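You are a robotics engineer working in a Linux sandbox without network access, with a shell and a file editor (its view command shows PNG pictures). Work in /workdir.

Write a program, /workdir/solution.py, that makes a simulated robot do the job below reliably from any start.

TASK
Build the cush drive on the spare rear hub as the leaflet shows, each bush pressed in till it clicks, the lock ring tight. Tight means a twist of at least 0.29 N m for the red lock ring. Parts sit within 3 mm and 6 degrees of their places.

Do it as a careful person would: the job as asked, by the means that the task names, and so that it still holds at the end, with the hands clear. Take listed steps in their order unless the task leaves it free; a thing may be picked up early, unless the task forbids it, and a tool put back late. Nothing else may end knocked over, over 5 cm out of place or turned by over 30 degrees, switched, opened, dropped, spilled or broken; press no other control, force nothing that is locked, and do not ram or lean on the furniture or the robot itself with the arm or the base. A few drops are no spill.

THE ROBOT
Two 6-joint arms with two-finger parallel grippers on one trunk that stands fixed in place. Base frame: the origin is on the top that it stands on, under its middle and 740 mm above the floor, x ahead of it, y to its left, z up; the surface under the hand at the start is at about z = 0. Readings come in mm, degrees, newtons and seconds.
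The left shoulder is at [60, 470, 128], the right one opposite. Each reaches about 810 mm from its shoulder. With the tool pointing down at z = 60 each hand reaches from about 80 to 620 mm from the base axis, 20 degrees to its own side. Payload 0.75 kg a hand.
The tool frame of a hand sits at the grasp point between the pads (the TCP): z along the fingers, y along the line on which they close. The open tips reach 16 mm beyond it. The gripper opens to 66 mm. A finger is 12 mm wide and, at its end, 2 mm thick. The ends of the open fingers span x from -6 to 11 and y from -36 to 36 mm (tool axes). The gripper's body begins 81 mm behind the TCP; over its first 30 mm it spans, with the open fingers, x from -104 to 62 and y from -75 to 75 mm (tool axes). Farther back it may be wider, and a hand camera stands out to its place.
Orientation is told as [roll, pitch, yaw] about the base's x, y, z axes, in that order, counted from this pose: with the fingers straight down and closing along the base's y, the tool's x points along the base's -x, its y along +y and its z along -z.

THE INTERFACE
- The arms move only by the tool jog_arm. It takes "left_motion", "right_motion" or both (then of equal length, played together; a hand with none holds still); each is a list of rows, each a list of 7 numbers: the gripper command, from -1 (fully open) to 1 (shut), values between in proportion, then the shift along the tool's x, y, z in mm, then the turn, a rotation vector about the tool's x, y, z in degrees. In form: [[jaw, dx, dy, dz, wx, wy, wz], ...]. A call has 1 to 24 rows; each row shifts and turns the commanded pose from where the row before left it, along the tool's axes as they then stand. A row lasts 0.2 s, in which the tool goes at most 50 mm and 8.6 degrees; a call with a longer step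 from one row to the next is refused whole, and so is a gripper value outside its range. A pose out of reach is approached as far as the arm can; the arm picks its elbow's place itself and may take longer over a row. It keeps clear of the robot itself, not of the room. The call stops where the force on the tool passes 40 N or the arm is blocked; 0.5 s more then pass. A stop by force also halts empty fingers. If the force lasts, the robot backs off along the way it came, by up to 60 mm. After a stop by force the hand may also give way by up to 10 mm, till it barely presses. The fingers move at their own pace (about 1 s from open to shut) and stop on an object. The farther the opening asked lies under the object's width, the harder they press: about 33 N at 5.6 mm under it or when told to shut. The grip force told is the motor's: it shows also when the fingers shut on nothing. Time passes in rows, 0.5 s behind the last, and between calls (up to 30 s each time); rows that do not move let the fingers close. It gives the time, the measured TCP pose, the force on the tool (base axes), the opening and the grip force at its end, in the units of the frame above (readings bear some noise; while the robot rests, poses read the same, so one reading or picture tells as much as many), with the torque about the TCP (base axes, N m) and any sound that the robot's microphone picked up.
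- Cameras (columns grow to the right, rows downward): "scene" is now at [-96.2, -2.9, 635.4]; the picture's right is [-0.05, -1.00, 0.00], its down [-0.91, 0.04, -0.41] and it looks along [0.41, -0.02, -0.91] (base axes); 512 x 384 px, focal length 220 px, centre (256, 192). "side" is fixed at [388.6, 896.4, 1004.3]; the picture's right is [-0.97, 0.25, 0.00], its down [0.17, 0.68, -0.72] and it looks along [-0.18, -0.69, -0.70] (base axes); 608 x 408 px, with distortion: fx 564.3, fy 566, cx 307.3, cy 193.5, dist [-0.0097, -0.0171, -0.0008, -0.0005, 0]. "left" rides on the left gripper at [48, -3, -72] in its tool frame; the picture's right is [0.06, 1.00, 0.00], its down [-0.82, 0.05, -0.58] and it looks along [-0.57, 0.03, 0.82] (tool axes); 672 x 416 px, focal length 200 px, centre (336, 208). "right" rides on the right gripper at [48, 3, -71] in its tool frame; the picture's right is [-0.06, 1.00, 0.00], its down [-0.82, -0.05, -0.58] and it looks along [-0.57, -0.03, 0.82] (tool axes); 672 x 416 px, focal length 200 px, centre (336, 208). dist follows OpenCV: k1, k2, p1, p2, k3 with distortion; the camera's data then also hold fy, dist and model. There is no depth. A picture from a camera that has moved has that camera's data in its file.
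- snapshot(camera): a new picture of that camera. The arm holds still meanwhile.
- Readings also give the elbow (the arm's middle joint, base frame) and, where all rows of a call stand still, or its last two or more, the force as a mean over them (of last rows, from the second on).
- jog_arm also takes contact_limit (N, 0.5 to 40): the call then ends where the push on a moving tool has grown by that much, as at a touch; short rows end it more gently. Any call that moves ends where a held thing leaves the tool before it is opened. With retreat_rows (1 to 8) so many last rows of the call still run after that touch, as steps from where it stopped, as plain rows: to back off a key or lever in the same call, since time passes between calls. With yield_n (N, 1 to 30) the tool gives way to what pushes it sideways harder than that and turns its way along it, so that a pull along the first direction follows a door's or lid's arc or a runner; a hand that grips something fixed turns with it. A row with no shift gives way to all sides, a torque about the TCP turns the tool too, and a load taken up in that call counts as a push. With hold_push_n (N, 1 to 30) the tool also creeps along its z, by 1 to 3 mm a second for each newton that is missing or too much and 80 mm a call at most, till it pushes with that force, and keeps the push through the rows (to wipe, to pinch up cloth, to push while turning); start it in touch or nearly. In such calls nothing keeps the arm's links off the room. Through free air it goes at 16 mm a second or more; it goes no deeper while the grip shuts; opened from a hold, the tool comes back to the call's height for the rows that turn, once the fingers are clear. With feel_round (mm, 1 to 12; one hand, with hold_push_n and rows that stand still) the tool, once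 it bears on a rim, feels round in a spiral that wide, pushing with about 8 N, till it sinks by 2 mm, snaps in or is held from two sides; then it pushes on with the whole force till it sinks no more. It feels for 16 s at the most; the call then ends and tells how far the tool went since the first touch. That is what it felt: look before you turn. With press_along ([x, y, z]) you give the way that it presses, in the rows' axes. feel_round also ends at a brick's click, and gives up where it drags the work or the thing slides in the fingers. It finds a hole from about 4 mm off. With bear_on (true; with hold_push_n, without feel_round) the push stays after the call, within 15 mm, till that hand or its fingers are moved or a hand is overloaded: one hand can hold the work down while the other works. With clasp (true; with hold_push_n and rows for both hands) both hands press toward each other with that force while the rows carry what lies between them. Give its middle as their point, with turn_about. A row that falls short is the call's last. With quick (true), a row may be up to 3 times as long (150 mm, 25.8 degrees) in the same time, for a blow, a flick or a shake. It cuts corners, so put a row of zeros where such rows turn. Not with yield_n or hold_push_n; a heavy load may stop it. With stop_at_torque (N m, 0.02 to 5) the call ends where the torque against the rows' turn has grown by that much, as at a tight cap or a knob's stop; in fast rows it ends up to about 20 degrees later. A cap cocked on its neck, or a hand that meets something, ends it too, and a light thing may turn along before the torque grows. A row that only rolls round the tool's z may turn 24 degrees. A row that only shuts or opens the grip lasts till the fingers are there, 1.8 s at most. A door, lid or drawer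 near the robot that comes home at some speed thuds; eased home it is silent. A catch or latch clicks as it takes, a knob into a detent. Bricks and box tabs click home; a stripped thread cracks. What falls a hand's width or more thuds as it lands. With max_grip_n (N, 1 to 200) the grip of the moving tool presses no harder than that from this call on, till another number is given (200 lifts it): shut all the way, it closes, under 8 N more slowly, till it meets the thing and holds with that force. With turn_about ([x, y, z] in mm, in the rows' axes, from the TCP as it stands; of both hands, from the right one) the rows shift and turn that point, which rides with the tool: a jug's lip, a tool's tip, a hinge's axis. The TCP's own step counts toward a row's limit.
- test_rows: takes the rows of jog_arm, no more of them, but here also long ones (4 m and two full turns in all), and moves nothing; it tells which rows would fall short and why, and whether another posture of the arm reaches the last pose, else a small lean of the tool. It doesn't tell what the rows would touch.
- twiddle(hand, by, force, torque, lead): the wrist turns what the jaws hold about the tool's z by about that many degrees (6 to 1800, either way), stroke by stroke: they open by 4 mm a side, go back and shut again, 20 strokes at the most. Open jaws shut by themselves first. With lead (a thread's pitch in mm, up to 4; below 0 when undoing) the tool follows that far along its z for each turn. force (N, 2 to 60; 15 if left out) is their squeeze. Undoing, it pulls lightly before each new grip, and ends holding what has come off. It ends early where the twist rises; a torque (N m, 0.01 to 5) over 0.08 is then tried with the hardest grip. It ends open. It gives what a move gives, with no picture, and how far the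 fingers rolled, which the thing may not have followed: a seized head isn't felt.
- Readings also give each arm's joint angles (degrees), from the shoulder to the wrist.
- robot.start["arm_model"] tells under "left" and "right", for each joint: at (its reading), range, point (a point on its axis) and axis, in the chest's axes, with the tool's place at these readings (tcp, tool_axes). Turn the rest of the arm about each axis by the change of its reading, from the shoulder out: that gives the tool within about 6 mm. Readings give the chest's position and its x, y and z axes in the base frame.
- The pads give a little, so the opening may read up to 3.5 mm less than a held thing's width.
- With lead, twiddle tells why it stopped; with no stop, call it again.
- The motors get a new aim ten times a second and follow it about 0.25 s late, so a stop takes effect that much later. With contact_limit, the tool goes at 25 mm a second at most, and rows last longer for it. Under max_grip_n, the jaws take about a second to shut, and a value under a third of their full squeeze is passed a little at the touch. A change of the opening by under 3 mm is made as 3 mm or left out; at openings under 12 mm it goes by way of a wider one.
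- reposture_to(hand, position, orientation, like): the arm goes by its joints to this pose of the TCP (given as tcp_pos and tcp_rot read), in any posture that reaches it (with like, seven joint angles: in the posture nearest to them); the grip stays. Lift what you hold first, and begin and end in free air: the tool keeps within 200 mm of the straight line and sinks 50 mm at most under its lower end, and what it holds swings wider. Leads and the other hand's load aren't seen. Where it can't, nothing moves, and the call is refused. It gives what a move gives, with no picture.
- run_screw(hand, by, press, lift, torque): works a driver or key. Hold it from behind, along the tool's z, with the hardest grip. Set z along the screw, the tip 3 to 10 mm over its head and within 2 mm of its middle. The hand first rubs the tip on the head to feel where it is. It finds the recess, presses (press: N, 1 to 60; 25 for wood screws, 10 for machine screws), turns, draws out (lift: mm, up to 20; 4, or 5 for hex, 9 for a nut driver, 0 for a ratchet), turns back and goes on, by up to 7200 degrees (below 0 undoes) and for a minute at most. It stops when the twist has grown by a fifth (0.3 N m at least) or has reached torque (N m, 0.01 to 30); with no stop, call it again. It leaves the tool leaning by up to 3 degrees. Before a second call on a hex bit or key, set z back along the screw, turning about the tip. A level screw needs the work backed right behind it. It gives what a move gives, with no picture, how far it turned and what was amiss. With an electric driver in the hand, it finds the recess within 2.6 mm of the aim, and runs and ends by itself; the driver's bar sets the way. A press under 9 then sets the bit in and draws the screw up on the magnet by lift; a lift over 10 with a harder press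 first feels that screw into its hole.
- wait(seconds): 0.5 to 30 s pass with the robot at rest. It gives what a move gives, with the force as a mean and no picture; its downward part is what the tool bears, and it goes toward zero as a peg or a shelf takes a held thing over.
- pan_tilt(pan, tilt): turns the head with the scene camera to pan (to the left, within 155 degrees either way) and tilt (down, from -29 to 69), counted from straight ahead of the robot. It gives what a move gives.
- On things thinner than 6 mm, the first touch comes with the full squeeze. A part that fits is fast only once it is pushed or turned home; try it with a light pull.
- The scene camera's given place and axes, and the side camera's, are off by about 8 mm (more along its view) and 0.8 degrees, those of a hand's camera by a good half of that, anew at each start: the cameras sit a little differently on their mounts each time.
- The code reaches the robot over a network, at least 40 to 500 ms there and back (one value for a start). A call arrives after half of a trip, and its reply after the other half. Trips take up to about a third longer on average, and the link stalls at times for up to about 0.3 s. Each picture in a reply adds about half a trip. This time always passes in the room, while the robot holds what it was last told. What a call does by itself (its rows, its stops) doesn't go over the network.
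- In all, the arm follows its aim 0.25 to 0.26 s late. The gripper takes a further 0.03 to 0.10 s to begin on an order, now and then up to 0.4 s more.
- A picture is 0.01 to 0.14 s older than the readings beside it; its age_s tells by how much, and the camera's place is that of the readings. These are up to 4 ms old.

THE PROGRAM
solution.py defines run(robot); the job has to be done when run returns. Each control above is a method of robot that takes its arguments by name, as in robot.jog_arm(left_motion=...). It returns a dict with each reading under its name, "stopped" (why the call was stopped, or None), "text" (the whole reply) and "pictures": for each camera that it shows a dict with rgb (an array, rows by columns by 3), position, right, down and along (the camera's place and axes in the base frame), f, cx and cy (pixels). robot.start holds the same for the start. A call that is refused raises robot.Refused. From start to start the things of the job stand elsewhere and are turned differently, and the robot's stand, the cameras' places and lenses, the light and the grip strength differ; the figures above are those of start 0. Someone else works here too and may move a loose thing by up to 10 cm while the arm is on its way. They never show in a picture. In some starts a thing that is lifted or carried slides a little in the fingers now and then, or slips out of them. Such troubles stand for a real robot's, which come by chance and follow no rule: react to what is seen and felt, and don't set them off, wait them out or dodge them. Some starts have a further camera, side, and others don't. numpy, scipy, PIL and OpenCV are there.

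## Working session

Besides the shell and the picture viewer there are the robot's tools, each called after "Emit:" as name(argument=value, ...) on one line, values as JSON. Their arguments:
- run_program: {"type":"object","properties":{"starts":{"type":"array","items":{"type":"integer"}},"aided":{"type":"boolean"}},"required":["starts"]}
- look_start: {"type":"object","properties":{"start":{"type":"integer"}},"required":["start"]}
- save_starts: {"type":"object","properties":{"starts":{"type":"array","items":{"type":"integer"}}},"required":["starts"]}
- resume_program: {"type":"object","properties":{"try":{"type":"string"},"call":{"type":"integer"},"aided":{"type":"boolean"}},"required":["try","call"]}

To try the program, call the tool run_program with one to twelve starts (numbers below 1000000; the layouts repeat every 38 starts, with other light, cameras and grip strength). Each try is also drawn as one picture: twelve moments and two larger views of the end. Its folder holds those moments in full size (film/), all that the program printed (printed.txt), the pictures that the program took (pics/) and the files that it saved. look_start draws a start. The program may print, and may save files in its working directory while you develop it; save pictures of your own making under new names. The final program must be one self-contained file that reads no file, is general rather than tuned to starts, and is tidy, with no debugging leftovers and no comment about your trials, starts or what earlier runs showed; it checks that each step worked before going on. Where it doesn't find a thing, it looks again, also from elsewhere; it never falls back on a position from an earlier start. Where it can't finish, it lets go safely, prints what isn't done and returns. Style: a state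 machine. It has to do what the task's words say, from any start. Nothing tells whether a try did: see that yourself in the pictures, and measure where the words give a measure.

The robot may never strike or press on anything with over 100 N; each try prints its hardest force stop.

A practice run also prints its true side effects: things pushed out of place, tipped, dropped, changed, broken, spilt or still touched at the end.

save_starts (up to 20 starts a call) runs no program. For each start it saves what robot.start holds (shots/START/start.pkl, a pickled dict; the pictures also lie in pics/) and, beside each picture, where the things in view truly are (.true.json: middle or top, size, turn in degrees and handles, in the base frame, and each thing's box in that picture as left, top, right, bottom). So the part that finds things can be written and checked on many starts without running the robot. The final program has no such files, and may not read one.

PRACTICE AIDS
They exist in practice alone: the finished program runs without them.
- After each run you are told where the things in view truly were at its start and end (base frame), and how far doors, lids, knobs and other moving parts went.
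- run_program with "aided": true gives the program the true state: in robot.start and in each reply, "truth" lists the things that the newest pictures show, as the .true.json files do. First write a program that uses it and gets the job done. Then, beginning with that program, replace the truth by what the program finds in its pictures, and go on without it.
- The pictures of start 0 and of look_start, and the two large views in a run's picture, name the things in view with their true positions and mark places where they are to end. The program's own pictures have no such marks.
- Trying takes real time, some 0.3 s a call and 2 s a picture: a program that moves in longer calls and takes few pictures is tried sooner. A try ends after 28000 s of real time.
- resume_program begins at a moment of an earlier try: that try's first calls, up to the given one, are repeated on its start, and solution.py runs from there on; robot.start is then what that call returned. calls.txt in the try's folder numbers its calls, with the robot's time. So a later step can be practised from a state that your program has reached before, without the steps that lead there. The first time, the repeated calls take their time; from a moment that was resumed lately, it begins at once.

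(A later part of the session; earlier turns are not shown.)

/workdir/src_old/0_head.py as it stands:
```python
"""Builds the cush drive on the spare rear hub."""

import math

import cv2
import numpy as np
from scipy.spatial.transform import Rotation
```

```bash
cd /workdir && ls . src dev runs | head -120 && wc -l src/* && cat build.sh && cat src/f_job.py
```

```text
.:
build.sh
dev
lg
lst.py
mont.py
pics
rm.py
runs
shots
solution.py
src
src_old
start0

dev:
X004.pkl
__pycache__
base0.py
ds.py
exp0.py
exp1.py
exp2.py
exp3.py
exp4.py
kin_t.py
lib.py
plot.py
rec.py
sol.py
st.py
t1.py
t10.py
t11.py
t12.py
t13.py
t14.py
t15.py
t16.py
t17.py
t18.py
t19.py
t2.py
t20.py
t21.py
t22.py
t23.py
t24.py
t25.py
t26.py
t27.py
t28.py
t29.py
t3.py
t30.py
t31.py
t32.py
t33.py
t34.py
t35.py
t36.py
t37.py
t38.py
t4.py
t5.py
t6.py
t7.py
t8.py
t9.py
vis0.py
vw.py
wrap.py

runs:
003_start0
004_start2
005_start2
006_start2
007_start22
007_start24
007_start6
008_start24
009_start24
010_start24
011_start24
012_start24
013_start24
014_start24
015_start24
016_start24
017_start24
018_start24
019_start24
020_start24
021_start24
022_start24
023_start24
024_start24
025_start24
026_start0
026_start1
026_start12
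026_start14
026_start16
026_start18
026_start21
026_start26
026_start3
026_start5
026_start7
026_start9
027_start0
027_start1
027_start3
027_start5
027_start7
027_start9
028_start10
028_start11
028_start12
    8 src/0_head.py
  162 src/a_geom.py
  280 src/b_vision.py
  184 src/b_x_parts.py
  252 src/c_arm.py
  148 src/d_room.py
   83 src/e_survey.py
  446 src/f_job.py
 1563 total
#!/bin/bash
cd /workdir
python3 - <<'P'
import glob
parts=[open(f).read().strip('\n') for f in sorted(glob.glob('src/*.py'))]
open('dev/sol.py','w').write('\n\n\n'.join(parts)+'\n')
P
# ---------------------------------------------------------------- the job

ORDER = [BUSH] * 5 + [SPACER, FLANGE, SPROCKET, RING, COLLAR]
SPROCKET_REST = Kind("sprocket rest", 55.0, SPROCKET.foot, GREY)
GOOD_SHARE = 0.55
MOST_VISITS = 12
TIGHT_TWIST = 0.5
LOG = lambda *words: None  #DBG


class Dropped(Exception):
    """The part has left the fingers."""


class Bumped(Exception):
    """A move through free air was stopped."""


class Stuck(Exception):
    """The job cannot go on."""


class Job:
    """The state machine: each state is a method that returns the next one."""

    def __init__(self, robot):
        self.link, self.refused = Link(robot), robot.Refused
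        self.arms = {side: Arm(self.link, side) for side in SIGN}
        self.hub = self.leaflet = self.first_view = None
        self.head_error = np.eye(4)
        self.loose, self.built, self.fixtures = [], [], []
        self.tight = False
        self.arm = self.part = self.grip = self.hold = self.seat = None
        self.seats, self.aside = [], False
        self.visits = {}

    def run(self):
        state = self.find_hub
        while state:
            try:
                key = state.__name__, len(self.built)
                self.visits[key] = self.visits.get(key, 0) + 1
                LOG("==", *key, "t=%.0f" % self.link.reply["clock"])  #DBG
                if self.visits[key] > MOST_VISITS:
                    raise Stuck("the step '%s' keeps failing" % state.__name__)
                state = state()
            except Dropped:
                state = self.recover
            except Bumped:
                state = self.back_off
            except (Stuck, self.refused) as trouble:
                state = self.give_up(trouble)

    # -- what the states share

    def visit(self, state):
        return self.visits.get((state.__name__, len(self.built)), 0)

    def room(self, *extra):
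        parts = [part for part in self.loose + self.built + self.fixtures if part is not self.part]
        return Room(self.hub, self.leaflet, parts + list(extra))

    def free_seats(self, kind):
        seat = at_height(self.hub, kind.seat)
        if kind is not BUSH:
            return [seat]
        pockets = [seat @ spin(turn) @ pose([PITCH_RADIUS, 0, 0]) for turn in range(0, 360, 72)]
        return [pocket for pocket in pockets if not any(part.covers(pocket[:3, 3]) for part in self.built)]

    def free_spots(self, kind):
        """Places on the bench with much room round them."""
        room, body = self.room(), load_points(kind, np.eye(4))
        spots = [pose(place) for place in room.places(40.0)
                 if 130 < place[0] < 400 and flat_distance(place, self.hub[:3, 3]) > 170]
        halves = [[spot for spot in spots if spot[1, 3] * sign > 0] for sign in (-1, 1)]
        return [spot for half in halves for spot in sorted(half, key=lambda spot: -room.clearance(raised(spot, 1), body))[:2]]

    def survey(self, view, certain=None):
        Survey(view, Room(self.hub, self.leaflet, self.built + self.fixtures)).update(self.loose, certain)
        LOG("map", *["%s(%.0f,%.0f)" % (p.kind.name.split()[-1][:3], *p.place[:2]) for p in self.loose])  #DBG

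    def scene(self):
        view = View(self.link.picture("scene"))
        view.frame = view.frame @ self.head_error
        return view

    def holding(self):
        return self.hold is not None and self.arm.width > self.part.kind.width - 12

    def held_height(self):
        return (self.arm.tool @ self.hold)[2, 3]

    def move(self, *tools, touching=False, **options):
        reply = self.arm.move(*tools, touching=touching, **options)
        LOG("mv", "z%.1f" % (self.held_height() if self.hold is not None else self.arm.tool[2, 3]), self.arm.tool[:3, 3] - tools[-1][:3, 3], self.arm.force, "w%.1f" % self.arm.width)  #DBG
        if self.hold is not None and not self.holding():
            raise Dropped
        if reply["stopped"] and not touching:
            raise Bumped

    def go(self, goal):
        """Takes the hand, and what it holds, over everything to a pose."""
        body = hand_points(max(self.arm.width, OPEN_WIDTH * (1 - self.arm.jaw) / 2))
        if self.hold is not None:
            body = np.concatenate([body, load_points(self.part.kind, self.hold)])
        room = self.room(self.part) if self.part in self.loose + self.built else self.room()
        self.move(*plan_way(self.arm, room, goal, body))

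    def settle(self, goal):
        """Comes down to a pose, once more if friction leaves the hand beside it."""
        for attempt in range(3):
            self.move(*[raised(goal, height) for height in ((18, 7, 0) if attempt else (7, 0))])
            if flat_distance(self.arm.tool[:3, 3], goal[:3, 3]) < 1.2:
                break

    def park(self, arm):
        self.arm, arm.jaw = arm, -1.0
        place = hand_pose([280, -420 * SIGN[arm.side], 250], 0)
        if self.leaflet is None:
            self.move(place)
        elif np.linalg.norm(arm.tool[:3, 3] - place[:3, 3]) > 40:
            self.go(place)

    def use(self, arm):
        """Clears the bench for one arm, or for the head's view."""
        for other in sorted(self.arms.values(), key=lambda other: other is not self.arm):
            if other is not arm:
                self.park(other)
        self.arm = arm

    def let_go(self, opening):
        """Opens the fingers and lifts them clear of the part."""
        self.hold = None
        self.arm.relax()
        self.arm.set_jaw(jaw_for(opening), max_grip_n=200)
        self.move(raised(self.arm.tool, 30))

    # -- getting to know the bench

    def find_hub(self):
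        self.use(None)
        for pan, tilt in ((0, 64), (15, 58), (-15, 58), (0, 48)):
            self.link.call("pan_tilt", pan=pan, tilt=tilt)
            self.first_view = self.scene()
            self.hub, match = spot_hub(self.first_view)
            if match > HUB_MATCH:
                self.leaflet = spot_leaflet(self.first_view, self.hub)
                return self.calibrate
        raise Stuck("the hub is not to be seen")

    def calibrate(self):
        calibration, views = Calibration(self.arms, self.hub), []
        for arm in self.arms.values():
            self.use(arm)
            outward, found = heading(self.hub[:3, 3] - shoulder(arm.side)), 0
            for turn, back, height, tilt in ((0, 20, 200, 0), (-70, 0, 195, 0), (-140, 0, 200, 0), (0, 150, 130, 20),
                                             (70, 0, 195, 0), (140, 0, 200, 0), (35, 20, 215, 0), (-35, 20, 215, 0)):
                if found == 6:
                    break
                tool = hand_pose([*(calibration.hub[:3, 3] - back * toward(outward + turn))[:2], height], outward + turn, tilt)
                tools = [shifted(tool, -nearer * toward(outward)) for nearer in range(0, 200, 5)]
                tool = next(filter(arm.reaches, tools), tools[-1])
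                self.move(at_height(arm.tool, max(arm.tool[2, 3], 195)), at_height(tool, max(height, 195)), tool)
                view = arm.look()
                views.append((arm, view))
                fit = fit_hub(view, calibration.hub, 15 if found else 36)
                if fit.share > 0.5:
                    calibration.add(arm, view, fit)
                    found += 1
            LOG("cal", arm.side, found, calibration.worst, arm.errors)  #DBG
            if found < 4 or calibration.worst > 8:
                arm.errors = np.zeros(len(Arm.SPREAD))
                return self.find_hub
        self.hub = calibration.hub
        LOG(("cal", {side: arm.errors for side, arm in self.arms.items()}, self.hub))  #DBG
        self.head_error = pose(rotation=aim_at_hub(self.first_view, self.hub))
        self.first_view.frame = self.first_view.frame @ self.head_error
        self.leaflet = spot_leaflet(self.first_view, self.hub)
        self.survey(self.first_view)
        for arm, view in views:
            view.frame = arm.true_camera(view.told, arm.errors)
            self.survey(view)
        return self.choose

    def search(self):
        """Looks for the next part with the head, then with each hand from several places."""
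        def found():
            return any(part.kind is ORDER[len(self.built)] for part in self.loose)

        self.use(None)
        self.survey(self.scene())
        for x, y in ((130, 110), (-130, 110), (0, 250), (170, 280), (130, -110), (-130, -110), (0, -250), (170, -280)):
            if found():
                break
            self.use(self.arms["left" if y > 0 else "right"])
            place = apply(at_height(self.hub, 170), (x, y, 0))
            self.go(within_reach(self.arm.side, hand_pose(place, heading(place - shoulder(self.arm.side)))))
            self.survey(self.arm.look())
        if not found() and self.visit(self.search) > 2:
            raise Stuck("a part is not to be found")
        return self.choose

    # -- taking a part

    def choose(self):
        """Picks the next part, and the arm and grip for it."""
        if len(self.built) == len(ORDER):
            return self.finish
        kind = ORDER[len(self.built)]
        parts = [part for part in self.loose if part.kind is kind]
        if not parts:
            return self.search
        if kind is SPROCKET:
            mounted = Part(SPROCKET, self.free_seats(SPROCKET)[0])
            for self.part in [part for part in self.loose if part.kind in (RING, COLLAR)]:
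                if (flat_distance(self.part.place, mounted.place) < 165
                        and plan_grasp(self.arms.values(), self.room(mounted), self.part, self.free_seats(self.part.kind))[0] > 30):
                    return self.plan(aside=True)
        self.part = max(parts, key=lambda part: abs(part.place[1])) if kind is BUSH else parts[-1]
        return self.plan(aside=False)

    def plan(self, aside):
        """Plans to take the part to its seat or, where that cannot be done at once, to a freer spot."""
        self.aside, self.seats = aside, (self.free_spots if aside else self.free_seats)(self.part.kind)
        cost, arm, self.grip = plan_grasp(self.arms.values(), self.room(), self.part, self.seats)
        LOG("plan", self.part.kind.name, self.part.place, "aside" * aside, "cost %.1f" % cost, arm and (arm.side, round(180 - lean(self.grip))))  #DBG
        if arm is None:
            if aside:
                raise Stuck("the %s cannot be gripped where it lies" % self.part.kind.name)
            return self.plan(aside=True)
        self.use(arm)
        return self.locate

    def locate(self):
        """Looks at the part from close by."""
        arm, part, kind = self.arm, self.part, self.part.kind
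        arm.jaw = -1.0
        if kind is SPROCKET:
            outward = heading(part.place - shoulder(arm.side))
            self.go(hand_pose([*(part.place + 15 * toward(outward))[:2], 120], outward))
        else:
            self.go(raised(part.frame @ self.grip, 60 if kind is FLANGE else 62 + kind.depth - kind.height))
        view = arm.look()
        fit = find_standing(view, kind, part.frame, 20)
        LOG("found", fit.frame[:3, 3], fit.frame[:3, 3] - part.place, "share %.2f" % fit.share, fit.count)  #DBG
        if fit.share > GOOD_SHARE:
            part.frame = upright(fit.frame)
            self.survey(view, certain=part)
            return self.grasp
        self.loose.remove(part)
        self.survey(view)
        return self.choose

    def grasp(self):
        arm, part, kind = self.arm, self.part, self.part.kind
        self.grip = plan_grasp([arm], self.room(), part, self.seats)[2]
        if self.grip is None:
            return self.choose
        arm.jaw = jaw_for(kind.opening)
        if kind.period or angle_between(arm.tool, part.frame @ self.grip) > 20:
            self.go(raised(part.frame @ self.grip, kind.depth + 28))
        self.settle(raised(part.frame @ self.grip, kind.depth + 10))
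        fit = fit_part(arm.look(), kind, part.frame, [3, 3, 1.5, 0.4, 0.4, 2])
        LOG("again", fit.frame[:3, 3] - part.place, "share %.2f" % fit.share, fit.count)  #DBG
        if fit.share < GOOD_SHARE:
            return self.locate
        part.frame = upright(fit.frame)
        self.move(raised(part.frame @ self.grip, 5), part.frame @ self.grip)
        arm.set_jaw(SHUT, max_grip_n=kind.force)
        LOG("grip w", arm.width, arm.tool[:3, 3] - (part.frame @ self.grip)[:3, 3], arm.force)  #DBG
        if not kind.width - 10 < arm.width < kind.width + 3:
            self.let_go(kind.opening)
            return self.locate
        self.hold = inverse(arm.tool) @ part.frame
        if kind is not SPROCKET:
            self.hold[1, 3] = 0
        self.loose.remove(part)
        self.move(raised(arm.tool, 25))
        self.check_hold(trust=True)
        return self.carry

    def check_hold(self, trust):
        """Sees how the part lies in the fingers; small changes count only where the picture is to be trusted."""
        view, kind = self.arm.look(), self.part.kind
        fit = fit_held(view, kind, self.hold, kind.held_spread)
        free = find_held(view, kind, self.hold)
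        for name, f in (("held", fit), ("free", free)):  #DBG
            LOG(name, f.frame[:3, 3] - self.hold[:3, 3], rotvec(f.frame[:3, :3] @ self.hold[:3, :3].T), "share %.2f" % f.share, f.count)  #DBG
        if free.count > 1.2 * fit.count + 3 and not alike(free.frame, fit.frame, 2, 4):
            self.hold = free.frame
            LOG("SLID")  #DBG
        elif trust or not alike(fit.frame, self.hold, 1, 2.5):
            self.hold = fit.frame

    # -- putting it on

    def carry(self):
        kind = self.part.kind
        cost, self.seat = best_placing(self.arm, self.room(), kind, inverse(self.hold), self.seats)
        LOG("seat", self.seat[:3, 3], "cost %.1f" % cost)  #DBG
        if self.aside:
            return self.set_down
        self.go(self.tool_at(kind.hover + (0 if kind is BUSH else 20)))
        self.check_hold(trust=kind is SPROCKET)
        return self.press_in if kind is BUSH else self.lower

    def tool_at(self, height):
        """The tool's pose that holds the part's underside at a height over its seat."""
        return at_height(self.seat, height) @ inverse(self.hold)

    def take_back(self):
        """Takes a part that will not go on back to the bench, to grip it anew."""
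        self.check_hold(trust=False)
        self.aside, self.seats = True, self.free_spots(self.part.kind)
        return self.carry

    def set_down(self):
        self.go(self.tool_at(20))
        self.move(self.tool_at(8), self.tool_at(-3), touching=True, step=12)
        self.part.frame = self.seat
        self.loose.append(self.part)
        self.let_go(self.part.kind.opening)
        return self.choose

    def press_in(self):
        self.link.clicked = False
        for height in (92, 85, 81):
            self.move(self.tool_at(height))
        self.arm.feel_down(10, 3)
        LOG("felt", (self.arm.tool @ self.hold)[:3, 3] - self.seat[:3, 3], self.arm.force, self.arm.width, self.link.clicked)  #DBG
        if not self.link.clicked and self.held_height() > HUB_TOP - 8:
            self.move(self.tool_at(BUSH.hover + 10))
            return self.take_back
        self.let_go(BUSH.release)
        return self.inspect

    def press_home(self):
        """Presses on a bush with the fingertips till it clicks."""
        arm = self.arm
        yaw = heading(-arm.tool[:, 0])
        tilt = math.degrees(math.asin(arm.tool[:3, 2] @ toward(yaw)))
        tool = hand_pose(self.seat[:3, 3] + UP * (BUSH.height + 1), yaw, tilt) @ pose([-4, 0, -FINGER_TIP])
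        arm.jaw = jaw_for(19)
        self.move(raised(tool, 14))
        arm.set_jaw(jaw_for(19))
        self.move(raised(tool, 6), tool, touching=True)
        for _ in range(10):
            stopped = arm.nudge(-4 * UP)["stopped"]
            LOG("thumb", arm.tool[:3, 3] - tool[:3, 3], arm.force)  #DBG
            if stopped or self.link.clicked or arm.force[2] > 34:
                break
        self.let_go(BUSH.release)
        return self.inspect

    def lower(self):
        """Lowers a part over the axle, feeling for the way wherever it is held up."""
        arm, kind = self.arm, self.part.kind
        self.settle(self.tool_at(kind.hover))
        for catch in kind.catches:
            for height in (catch + 16, catch + 6):
                if height < self.held_height() - 4:
                    self.move(self.tool_at(height), touching=True, step=12)
            for height in (catch - 6, catch - 11):
                if self.held_height() > catch - 3:
                    self.move(self.tool_at(height), touching=True, step=6)
            if self.held_height() > catch - 3:
                arm.feel_down(8, 4)
                LOG("felt", (self.arm.tool @ self.hold)[:3, 3] - self.seat[:3, 3], self.arm.force, self.arm.width)  #DBG
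            if self.held_height() > catch - 3:
                self.move(self.tool_at(kind.hover))
                return self.carry
        for height in (kind.seat + 8, kind.seat - 2, kind.seat - 7):
            if self.held_height() > max(height + 3, kind.seat + 0.8):
                self.move(self.tool_at(height), touching=True, step=12)
        self.let_go(kind.release)
        return self.inspect

    def inspect(self):
        """Sees whether the part sits in its place."""
        arm, part, kind = self.arm, self.part, self.part.kind
        arm.jaw = -1.0
        self.move(raised(arm.tool, 30 if kind.period else 10))
        model, home = (BUSH_END, at_height(self.seat, HUB_TOP)) if kind is BUSH else (kind, self.seat)
        fit = fit_part(arm.look(), model, home, [2, 2, 4, 2, 2, 3], (8, 5, 3, 2))
        LOG("sits", kind.name, fit.frame[:3, 3] - home[:3, 3], rotvec(inverse(home) @ fit.frame), "share %.2f" % fit.share, fit.count)  #DBG
        if kind is BUSH and not self.link.clicked:
            return self.press_home
        if kind is SPROCKET:
            self.fixtures.append(Part(SPROCKET_REST, at_height(part.frame, 0)))
        part.frame = self.seat
        self.built.append(part)
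        return self.tighten if kind is RING else self.choose

    def tighten(self):
        """Runs the lock ring down with a light grip, then turns it tight with a hard one."""
        arm = min(self.arms.values(), key=lambda arm: flat_distance(shoulder(arm.side), self.hub[:3, 3]))
        self.use(arm)
        tool = hand_pose([*self.hub[:2, 3], 127], heading(self.hub[:3, 3] - shoulder(arm.side)) + 140)
        arm.jaw = -1.0
        self.go(raised(tool, 40))
        self.move(raised(tool, 14))
        self.settle(tool)
        for _ in range(8):
            arm.set_jaw(SHUT, max_grip_n=10)
            start = arm.q[5]
            stopped = arm.roll(276, 12, stop_at_torque=0.2)["stopped"]
            turned = abs(arm.q[5] - start)
            LOG("stroke", "%.0f" % turned, arm.tool[:3, 3] - tool[:3, 3], arm.force, arm.twist, arm.width)  #DBG
            arm.set_jaw(-1.0)
            arm.roll(-max(turned, 1), 23)
            if stopped:
                break
        arm.set_jaw(SHUT, max_grip_n=200)
        for _ in range(14):
            arm.roll(2.5, 2.5, rest=2)
            LOG("twist", "%.1f" % arm.q[5], arm.tool[:3, 3] - tool[:3, 3], arm.force, arm.twist, arm.width)  #DBG
            if arm.twist > TIGHT_TWIST:
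                self.tight = True
                break
        arm.set_jaw(-1.0)
        arm.aim = arm.q
        self.move(raised(arm.tool, 35))
        fit = fit_part(arm.look(), RING, at_height(self.hub, 106), [2, 2, 4, 1, 1, 0], (8, 5, 3, 2))
        LOG("ring", fit.frame[:3, 3] - self.hub[:3, 3] * [1, 1, 0], "share %.2f" % fit.share)  #DBG
        return self.choose if self.tight else self.tighten

    # -- troubles, and the end

    def recover(self):
        self.let_go(OPEN_WIDTH)
        return self.search

    def back_off(self):
        self.arm.move(raised(self.arm.tool, 25))
        return self.carry if self.holding() else self.recover

    def finish(self):
        self.use(None)
        print("The cush drive is built.")

    def give_up(self, trouble):
        print("Stopped: %s. Not done: %s." % (trouble, ", ".join(kind.name for kind in ORDER[len(self.built):])))


def run(robot):
    Job(robot).run()
```

```bash
cd /workdir && ./lg 028_start12 | tail -80
```

```text
[375] stroke 267 [1.06 0.34 0.89] [3. -3.7 1.3] -0.06 56.5
[379] twist 137.7 [0.05 0.73 0.71] [-4.2 4.8 0.1] 0.5 56.2
[380] twist 136.0 [0.05 0.73 0.71] [-2.5 3.2 0.6] 0.65 56.2
[382] mv z158.9 [0.31 0.64 -3.63] [-3.2 5.4 -4.1] w65.9
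[383] ring [-0.04 0.44 102.28] share 0.62
[383] TRUE-belief [-1.35 1.47 -4.5] tilt 0 vs 0.0
[383] == choose 9 t=511
[383] plan black collar [48.89 -247.39 0.] cost 8.2 ('right', 0)
[386] mv z249.4 [-0.43 0.74 -0.6] [0.5 -0.5 -4.6] w65.9
[386] == locate 9 t=517
[389] mv z76.4 [-5.48 -0.66 -1.58] [0.8 1.1 4.4] w65.9
[390] found [46.69 -255.79 -0.71] [-2.2 -8.41 -0.71] share 0.34 28
[390] map col(47,-256)
[390] == choose 9 t=523
[390] plan black collar [47.1 -256.33 0.] cost 8.2 ('right', 0)
[390] == locate 9 t=523
[393] mv z78.4 [0.27 -0.32 0.4] [-0.7 5.7 -1.4] w65.9
[394] found [46. -255.72 -0.58] [-1.1 0.61 -0.58] share 0.40 32
[394] map col(47,-256)
[394] == choose 9 t=525
[394] plan black collar [47.1 -256.33 0.] cost 8.2 ('right', 0)
[394] == locate 9 t=525
[397] mv z78.6 [0.55 0.48 0.61] [0.7 2.9 1.1] w65.9
[398] found [46.5 -255.45 -0.46] [-0.6 0.88 -0.46] share 0.40 32
[398] map col(47,-256)
[398] == choose 9 t=528
[398] plan black collar [47.1 -256.33 0.] cost 8.2 ('right', 0)
[398] == locate 9 t=528
[401] mv z78.6 [0.55 0.48 0.61] [-0.2 3.6 0.4] w65.9
[402] found [46.58 -255.42 -0.49] [-0.51 0.91 -0.49] share 0.35 28
[402] map col(47,-256)
[402] == choose 9 t=531
[402] plan black collar [47.1 -256.33 0.] cost 8.2 ('right', 0)
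[402] == locate 9 t=531
[405] mv z78.6 [0.55 0.48 0.61] [0.5 3.5 0.3] w65.9
[406] found [46.53 -255.37 -0.61] [-0.57 0.96 -0.61] share 0.39 31
[406] map col(47,-256)
[406] == choose 9 t=534
[406] plan black collar [47.1 -256.33 0.] cost 8.2 ('right', 0)
[406] == locate 9 t=534
[409] mv z78.7 [0.53 1.38 0.71] [-0.3 2.8 1.8] w65.9
[410] found [45.72 -255.61 -0.44] [-1.38 0.72 -0.44] share 0.39 31
[410] map col(47,-256)
[410] == choose 9 t=537
[410] plan black collar [47.1 -256.33 0.] cost 8.2 ('right', 0)
[410] == locate 9 t=537
[413] mv z78.6 [0.04 0.18 0.61] [1. 1.9 -0.8] w65.9
[414] found [46.51 -255.56 -0.63] [-0.58 0.77 -0.63] share 0.39 31
[414] map col(47,-256)
[414] == choose 9 t=540
[414] plan black collar [47.1 -256.33 0.] cost 8.2 ('right', 0)
[414] == locate 9 t=540
[417] mv z78.5 [0.05 0.08 0.51] [0.5 1.5 2.9] w65.9
[418] found [46.53 -255.47 -0.83] [-0.56 0.86 -0.83] share 0.46 37
[418] map col(47,-256)
[418] == choose 9 t=542
[418] plan black collar [47.1 -256.33 0.] cost 8.2 ('right', 0)
[418] == locate 9 t=542
[421] mv z78.5 [0.37 -0.32 0.51] [-0.6 4.9 -0.6] w65.9
[422] found [46.65 -255.57 -0.67] [-0.44 0.76 -0.67] share 0.41 33
[422] map col(47,-256)
[422] == choose 9 t=545
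[422] plan black collar [47.1 -256.33 0.] cost 8.2 ('right', 0)
[422] == locate 9 t=545
[425] mv z78.5 [0.36 -0.22 0.51] [0.6 2.3 0.2] w65.9
[426] found [46.23 -255.98 -0.11] [-0.86 0.35 -0.11] share 0.42 34
[426] map col(47,-256)
[426] == choose 9 t=548
[426] plan black collar [47.1 -256.33 0.] cost 8.2 ('right', 0)
[426] == locate 9 t=548
[429] mv z78.5 [0.36 -0.22 0.51] [0. 2.5 -0.2] w65.9
[430] found [46.44 -255.82 -0.46] [-0.65 0.51 -0.46] share 0.39 31
[430] map col(47,-256)
[430] == choose 9 t=551
[430] plan black collar [47.1 -256.33 0.] cost 8.2 ('right', 0)
[430] == locate 9 t=551
[433] mv z78.5 [0.36 -0.22 0.51] [-0.1 3.6 -0.5] w65.9
[434] found [46.41 -255.75 -0.73] [-0.69 0.58 -0.73] share 0.41 33
[434] map col(47,-256)
[434] == choose 9 t=554
```

```bash
cd /workdir && cat src/0_head.py src/a_geom.py src/b_vision.py
```

```text
"""Builds the cush drive on the spare rear hub."""

import copy
import math

import cv2
import numpy as np
from scipy.spatial.transform import Rotation
# ---------------------------------------------------------------- geometry

DOWN = np.diag([-1.0, 1.0, -1.0])
UP = np.array([0.0, 0.0, 1.0])


def rot(vector):
    """Rotation matrix of a rotation vector in degrees."""
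    return cv2.Rodrigues(np.radians(np.asarray(vector, float)))[0]


def rotvec(matrix):
    return Rotation.from_matrix(matrix[:3, :3]).as_rotvec(degrees=True)


def rot_y(angle):
    c, s = math.cos(math.radians(angle)), math.sin(math.radians(angle))
    return np.array([[c, 0, s], [0, 1, 0], [-s, 0, c]])


def rot_z(angle):
    c, s = math.cos(math.radians(angle)), math.sin(math.radians(angle))
    return np.array([[c, -s, 0], [s, c, 0], [0, 0, 1]])


def pose(position=(0, 0, 0), rotation=None):
    out = np.eye(4)
    out[:3, 3] = position
    if rotation is not None:
        out[:3, :3] = rotation
    return out


def spin(angle):
    return pose(rotation=rot_z(angle))


def small_pose(change):
    """Pose of a shift (first three numbers) and a rotation vector (last three)."""
    return pose(change[:3], rot(change[3:]))


def inverse(frame):
    return pose(-frame[:3, :3].T @ frame[:3, 3], frame[:3, :3].T)


def apply(frame, points):
    return np.asarray(points, float) @ frame[:3, :3].T + frame[:3, 3]


def shifted(frame, shift):
    return pose(frame[:3, 3] + shift, frame[:3, :3])


def raised(frame, height):
    return shifted(frame, UP * height)


def at_height(frame, height):
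    return raised(frame, height - frame[2, 3])


def heading(vector):
    return math.degrees(math.atan2(vector[1], vector[0]))


def toward(angle):
    return np.array([math.cos(math.radians(angle)), math.sin(math.radians(angle)), 0.0])


def wrap(angle, period=360.0):
    return (angle + period / 2) % period - period / 2


def flat_distance(a, b):
    return math.hypot(a[0] - b[0], a[1] - b[1])


def lean(frame):
    """Angle between a frame's z axis and the vertical."""
    return math.degrees(math.acos(np.clip(frame[2, 2], -1, 1)))


def upright(frame):
    return pose(frame[:3, 3], rot_z(heading(frame[:, 0])))


def angle_between(first, second):
    return float(np.linalg.norm(rotvec(inverse(first) @ second)))


def alike(first, second, distance, angle):
    return np.linalg.norm(first[:3, 3] - second[:3, 3]) < distance and angle_between(first, second) < angle


def hand_pose(position, yaw, tilt=0.0):
    """Fingers down, the camera facing `yaw`, the fingers swung that way by `tilt`."""
    return pose(position, rot_z(yaw) @ rot_y(-tilt) @ DOWN)


# ---------------------------------------------------------------- arm kinematics

SIGN = {"left": -1, "right": 1}
UPPER_ARM = np.array([59.55, 0.0, 300.0])
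FOREARM = 300.0
WRIST_TO_TCP = 199.8
WRIST_REACH = 593.0
JOINT_LOW = np.array([-170, -95, 35, -80, 20, -168])
JOINT_HIGH = np.array([170, 66, 172, 80, 120, 168])


def shoulder(side):
    return np.array([60.0, -470.0 * SIGN[side], 128.0])


def forward(side, q):
    sign = SIGN[side]
    turn = rot_z(sign * q[0]) @ rot_y(q[1])
    place = shoulder(side) + turn @ UPPER_ARM
    turn = turn @ rot_y(q[2])
    place = place + turn[:, 2] * FOREARM
    turn = turn @ rot_z(sign * q[3]) @ rot_y(q[4]) @ rot_z(sign * q[5])
    return pose(place + turn[:, 2] * WRIST_TO_TCP, turn)


def joints(side, tool):
    """Elbow-up joint angles of a tool pose; the arm stays stretched for poses beyond it."""
    sign = SIGN[side]
    wrist = tool[:3, 3] - tool[:3, 2] * WRIST_TO_TCP - shoulder(side)
    upper = math.hypot(UPPER_ARM[0], UPPER_ARM[2])
    crank = math.atan2(UPPER_ARM[0], UPPER_ARM[2])
    bend = math.acos(max(-1.0, min(1.0, (wrist @ wrist - upper ** 2 - FOREARM ** 2) / (2 * upper * FOREARM))))
    lift = (math.atan2(math.hypot(wrist[0], wrist[1]), wrist[2]) - crank
            - math.atan2(FOREARM * math.sin(bend), upper + FOREARM * math.cos(bend)))
    swing, lift, elbow = heading(wrist), math.degrees(lift), math.degrees(bend + crank)
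    rest = (rot_z(swing) @ rot_y(lift + elbow)).T @ tool[:3, :3]
    roll = math.degrees(math.atan2(rest[1, 2], rest[0, 2]))
    pitch = math.degrees(math.acos(max(-1.0, min(1.0, rest[2, 2]))))
    twist = math.degrees(math.atan2(rest[2, 1], -rest[2, 0]))
    return np.array([sign * swing, lift, elbow, sign * roll, pitch, sign * twist])


def within_reach(side, tool):
    """The pose, leaning outward about its TCP as far as the arm needs to get there."""
    axis = np.cross(toward(heading(tool[:3, 3] - shoulder(side))), UP)
    for angle in np.arange(0, 50, 0.5):
        turn = rot(axis * angle) @ tool[:3, :3]
        if np.linalg.norm(tool[:3, 3] - turn[:, 2] * WRIST_TO_TCP - shoulder(side)) < WRIST_REACH:
            break
    return pose(tool[:3, 3], turn)


def read_pose(reply, side):
    turn = Rotation.from_euler("xyz", reply[side + "_tcp_rot"], degrees=True).as_matrix()
    return pose(reply[side + "_tcp_pos"], turn @ DOWN)


def joint_lag(q):
    """How far the motors' aim leads each joint while its angle falls (first) and rises (second)."""
    stretch = 306 * math.sin(math.radians(q[1] + 11.2)) + FOREARM * math.sin(math.radians(q[1] + q[2]))
    return (np.array([-0.17, -max(0.4, 0.005 * stretch - 0.43), -0.6, -0.18, -0.2, -0.2]),
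            np.array([0.17, 0.6, 0.2, 0.18, 0.3, 0.2]))
# ---------------------------------------------------------------- pictures

class View:
    """A picture with its camera's pose."""

    def __init__(self, picture, frame=None):
        self.rgb = np.ascontiguousarray(picture["rgb"][..., :3])
        self.focal = picture["f"]
        self.centre = np.array([picture["cx"], picture["cy"]]) - 0.5
        self.frame = self.told_frame(picture) if frame is None else frame
        self.hidden = np.zeros(self.rgb.shape[:2], bool)
        self.colour = cv2.GaussianBlur(self.rgb.astype(np.float32), (0, 0), 0.7)
        self.grey = self.colour.mean(axis=2)

    @staticmethod
    def told_frame(picture):
        axes = np.array([picture["right"], picture["down"], picture["along"]], float).T
        return pose(picture["position"], Rotation.from_matrix(axes).as_matrix())

    @property
    def eye(self):
        return self.frame[:3, 3]

    def project(self, points):
        local = (np.asarray(points, float) - self.eye) @ self.frame[:3, :3]
        return local[..., :2] / np.maximum(local[..., 2:], 1e-3) * self.focal + self.centre

    def on_level(self, pixels, height):
        pixels = np.asarray(pixels, float)
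        rays = np.concatenate([(pixels - self.centre) / self.focal, np.ones(pixels.shape[:-1] + (1,))], -1)
        rays = rays @ self.frame[:3, :3].T
        return self.eye + rays * ((height - self.eye[2]) / np.minimum(rays[..., 2:], -1e-6))

    def hide(self, points):
        """Marks what lies behind a polygon as not seen."""
        corners = np.clip(np.rint(self.project(points)), -9000, 9000).astype(np.int32)
        self.hidden = self.hidden | (cv2.fillPoly(np.zeros(self.hidden.shape, np.uint8), [corners], 1) > 0)

    def hide_solid(self, points):
        """Marks what lies behind the convex hull of some points as not seen."""
        points = points[(points - self.eye) @ self.frame[:3, 2] > 5]
        if len(points) > 2:
            self.hide(points[cv2.convexHull(self.project(points).astype(np.float32), returnPoints=False).ravel()])

    def shows(self, pixels, border=2):
        rows, columns = self.hidden.shape
        inside = ((pixels[..., 0] >= border) & (pixels[..., 0] < columns - 1 - border)
                  & (pixels[..., 1] >= border) & (pixels[..., 1] < rows - 1 - border))
        return inside & ~nearest(self.hidden, pixels)

    def from_above(self, image, low, high, height, step):
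        """The image laid onto a level plane; rows run along x and columns along y."""
        x, y = np.meshgrid(np.arange(low[0], high[0], step), np.arange(low[1], high[1], step), indexing="ij")
        return sample(image, self.project(np.stack([x, y, np.full(x.shape, float(height))], -1)))


def nearest(image, pixels):
    columns = np.clip(np.rint(pixels[..., 0]), 0, image.shape[1] - 1).astype(int)
    rows = np.clip(np.rint(pixels[..., 1]), 0, image.shape[0] - 1).astype(int)
    return image[rows, columns]


def sample(image, pixels):
    grid = np.clip(pixels, -1e4, 1e4).astype(np.float32)
    flat = grid.reshape(grid.shape[0], -1, 2)
    values = cv2.remap(image, flat, None, cv2.INTER_LINEAR, borderMode=cv2.BORDER_REPLICATE)
    return values.reshape(pixels.shape[:-1] + image.shape[2:])


class Edges:
    """Points on a model's edges, each with the edge's direction and the way across it.

    `rise` is +1 where the image should brighten across the edge, -1 where it should darken
    and 0 where it may do either. `layer` picks the image in which the edge is sought.
    """

    def __init__(self, points, along, across, rise, layer=0):
        self.points = np.asarray(points, float).reshape(-1, 3)
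        count = len(self.points)
        self.along = np.broadcast_to(along, (count, 3)).astype(float)
        self.across = np.broadcast_to(across, (count, 3)).astype(float)
        self.rise = np.broadcast_to(rise, count).astype(float)
        self.layer = np.broadcast_to(layer, count).astype(int)

    def fields(self):
        return self.points, self.along, self.across, self.rise, self.layer

    def __add__(self, other):
        return Edges(*[np.concatenate(pair) for pair in zip(self.fields(), other.fields())])

    def __getitem__(self, keep):
        return Edges(*[field[keep] for field in self.fields()])

    def __len__(self):
        return len(self.points)


def arc(centre, radius, count, rise, layer=0, start=0.0, span=360.0):
    angles = np.radians(start + (np.arange(count) + 0.5) * span / count)
    outward = np.stack([np.cos(angles), np.sin(angles), 0 * angles], 1)
    return Edges(np.asarray(centre, float) + radius * outward, np.cross(UP, outward), outward, rise, layer)


def rims(centre, radius, heights, count=16):
    """Points on circles round an upright axis, one circle for each height."""
    return np.array([arc((*centre[:2], height), radius, count, 0).points for height in heights])


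def stroke(start, end, across, count, rise, layer=0):
    start, end = np.asarray(start, float), np.asarray(end, float)
    shares = (np.arange(count)[:, None] + 0.5) / count
    return Edges(start + shares * (end - start), (end - start) / np.linalg.norm(end - start), across, rise, layer)


def joined(pieces):
    return Edges(*[np.concatenate(field) for field in zip(*[piece.fields() for piece in pieces])])


def edge_pixels(view, frame, edges):
    """Where the edge points fall in the picture, with the unit directions along and across."""
    pixels = view.project(apply(frame, edges.points))
    along = view.project(apply(frame, edges.points + 0.05 * edges.along)) - pixels
    along /= np.maximum(np.linalg.norm(along, axis=1, keepdims=True), 1e-9)
    across = np.stack([along[:, 1], -along[:, 0]], 1)
    outward = view.project(apply(frame, edges.points + 0.05 * edges.across)) - pixels
    return pixels, along, across * np.where((outward * across).sum(1) < 0, -1, 1)[:, None]


def seek_edges(layers, edges, pixels, along, across, reach):
    """Offset and contrast of the strongest fitting edge within `reach` pixels of each point."""
    steps = np.arange(-reach - 1, reach + 1.01, 0.25)
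    lines = pixels[:, None, None] + steps[:, None, None] * across[:, None, None] \
        + np.array([-0.8, 0, 0.8])[:, None] * along[:, None, None]
    profiles = np.zeros((len(edges), len(steps)))
    for index in np.unique(edges.layer):
        mine = edges.layer == index
        profiles[mine] = sample(layers[index], lines[mine]).mean(axis=2)
    slopes = profiles[:, 6:] - profiles[:, :-6]
    slopes = np.where(edges.rise[:, None] == 0, np.abs(slopes), slopes * edges.rise[:, None])
    places = steps[3:-3]
    best = (slopes * (1 - 0.35 * (places / (reach + 0.5)) ** 2)).argmax(axis=1)
    rows = np.arange(len(best))
    for _ in range(3):
        best = np.clip(best, 1, len(places) - 2)
        best = best + np.stack([slopes[rows, best + k] for k in (-1, 0, 1)]).argmax(axis=0) - 1
    at_end = (best == 0) | (best == len(places) - 1)
    best = np.clip(best, 1, len(places) - 2)
    before, peak, after = (slopes[rows, best + k] for k in (-1, 0, 1))
    fine = np.clip(0.5 * (before - after) / np.minimum(before - 2 * peak + after, -1e-9), -1, 1)
    return places[best] + 0.25 * fine, np.where(at_end, 0, peak)


class Fit:
    """A fitted pose, the share of its visible edge points that match, and its information matrix."""

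    def __init__(self, frame, share, count, information):
        self.frame, self.share, self.count, self.information = frame, share, count, information


def fit_model(view, layers, outline, frame, spread, reaches, contrast=6.0):
    """Pulls a model's edges onto those of the picture.

    `outline` gives the edges seen from an eye in the model's frame. `spread` tells by how many
    mm and degrees, in the model's axes, the pose may stray from `frame`.
    """
    start, stiffness = frame, 1 / np.asarray(spread, float) ** 2
    share, count, information = 0.0, 0, np.zeros((6, 6))
    for reach in reaches:
        edges = outline(apply(inverse(frame), view.eye))
        edges = edges[view.shows(view.project(apply(frame, edges.points)))]
        if len(edges) < 8:
            return Fit(frame, 0.0, 0, information)
        pixels, along, across = edge_pixels(view, frame, edges)
        offsets, strength = seek_edges(layers, edges, pixels, along, across, reach)
        slopes = np.stack([((view.project(apply(frame @ small_pose(0.01 * unit), edges.points)) - pixels)
                            * across).sum(1) / 0.01 for unit in np.eye(6)], 1)
        trust = np.clip(strength / contrast - 0.6, 0, 1)
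        away = inverse(start) @ frame
        away = np.concatenate([away[:3, 3], rotvec(away)])
        step = np.zeros(6)
        for scale in np.geomspace(reach, max(0.35, reach / 8), 6):
            weights = trust / (1 + ((offsets - slopes @ step) / scale) ** 2) ** 2 / 0.5 ** 2
            information = slopes.T @ (slopes * weights[:, None])
            step = np.linalg.solve(information + np.diag(stiffness), slopes.T @ (weights * offsets) - stiffness * away)
        frame = frame @ small_pose(step)
        count = int(((np.abs(offsets - slopes @ step) < 0.7) & (strength > contrast)).sum())
        share = count / len(edges)
    return Fit(frame, share, count, information)


def slide_model(view, layers, outline, frames, shifts, gap=2.0, cap=25.0):
    """The best of some poses, each tried at many shifts, by the contrast across the model's edges."""
    best_score, best_frame = -np.inf, frames[0]
    for frame in frames:
        edges = outline(apply(inverse(frame), view.eye))
        edges = edges[::max(1, len(edges) // 110)]
        across = edge_pixels(view, frame, edges)[2] * gap
        pixels = view.project(apply(frame, edges.points)[None] + shifts[:, None])
        steps = np.zeros(pixels.shape[:2])
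        for index in np.unique(edges.layer):
            mine = edges.layer == index
            steps[:, mine] = (nearest(layers[index], pixels[:, mine] + across[mine])
                              - nearest(layers[index], pixels[:, mine] - across[mine]))
        steps = np.where(edges.rise == 0, np.abs(steps), steps * edges.rise)
        scores = (np.clip(steps, -cap, cap) * view.shows(pixels)).mean(axis=1)
        if scores.max() > best_score:
            best_score, best_frame = scores.max(), shifted(frame, shifts[scores.argmax()])
    return best_frame, best_score


def grid(reach, step, heights=(0,)):
    line = np.arange(-reach, reach + step / 2, step)
    return np.stack(np.meshgrid(line, line, heights), -1).reshape(-1, 3).astype(float)


# ---------------------------------------------------------------- the hub

HUB_TOP = 77.0
HUB_RADIUS = 68.0
PITCH_RADIUS = 46.0
POCKET_RADIUS = 15.1
AXLE_RADIUS = 8.5
AXLE_TOP = 142.5
HUB_MATCH = 0.6
LEAFLET_HALF_WIDTH = 210.0
LEAFLET_SLOPE = 0.3


def five_places(radius=PITCH_RADIUS, height=0.0, turn=0.0):
    return np.array([radius * toward(72 * k + turn) + UP * height for k in range(5)])


HUB_EDGES = joined([arc((0, 0, 0), HUB_RADIUS, 100, -1)] + [arc(p, POCKET_RADIUS, 30, 1) for p in five_places()])


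def spot_hub(view):
    """The hub's face in a wide view, and how well it matches."""
    step, half, low = 2.0, 76, np.array([50.0, -350.0])
    level = view.from_above(view.grey, low, (600, 350), HUB_TOP, step)
    x, y = np.meshgrid(*[np.arange(-half, half + 1, step)] * 2, indexing="ij")
    mask = (np.hypot(x, y) < HUB_RADIUS + 6).astype(np.float32)
    best = (-1.0, None)
    for turn in range(-36, 36, 4):
        face = np.hypot(x, y) < HUB_RADIUS
        for pocket in five_places(turn=turn):
            face &= np.hypot(x - pocket[0], y - pocket[1]) > POCKET_RADIUS
        pattern = cv2.GaussianBlur(face.astype(np.float32), (0, 0), 1)
        scores = np.nan_to_num(cv2.matchTemplate(level, pattern, cv2.TM_CCOEFF_NORMED, mask=mask), posinf=0, neginf=0)
        if scores.max() > best[0]:
            place = low + half + step * np.array(np.unravel_index(scores.argmax(), scores.shape))
            best = (float(scores.max()), pose([*place, HUB_TOP], rot_z(turn)))
    return best[1], best[0]


def fit_hub(view, guess, doubt):
    """The empty hub's pose in a hand picture, from a guess that may be `doubt` mm off."""
    layers, outline = [view.grey], lambda eye: HUB_EDGES
    if doubt > 4:
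        turns = [guess @ spin(turn) for turn in (-8, -4, 0, 4, 8)]
        guess = slide_model(view, layers, outline, turns, grid(doubt, 3, (-16, -8, 0, 8, 16)), gap=3)[0]
    return fit_model(view, layers, outline, guess, [30, 30, 30, 10, 10, 10], (7, 5, 4, 3, 2, 2), contrast=8)


def aim_at_hub(view, hub):
    """Turns a wide view's camera so that the hub, if it shows empty, lies where it is known to be."""
    seen, match = spot_hub(view)
    if match < HUB_MATCH or flat_distance(seen[:3, 3], hub[:3, 3]) > 40:
        return np.eye(3)
    rays = [(frame[:3, 3] - view.eye) @ view.frame[:3, :3] for frame in (seen, hub)]
    return rot(np.degrees(np.cross(*rays) / np.linalg.norm(rays[0]) / np.linalg.norm(rays[1])))


def spot_leaflet(view, hub):
    """The middle of the foot of the leaflet's bright face; its x axis points into the leaflet."""
    half, up = LEAFLET_HALF_WIDTH, np.array([LEAFLET_SLOPE, 0, 1]) * 60
    foot = joined([stroke((0, -half, 0), (0, half, 0), (1, 0, 0), 70, 1)]
                  + [stroke((0, y, 0), up + (0, y, 0), (0, -y / half, 0), 8, 1) for y in (-half, half)])
    frames = [at_height(hub, 0) @ spin(turn) for turn in range(-12, 13, 2)]
    shifts = np.array([(x, y, 0.0) for x in range(160, 320, 3) for y in range(-180, 181, 6)])
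    return slide_model(view, [view.grey], lambda eye: foot, frames, shifts, gap=1.5, cap=50)[0]
```

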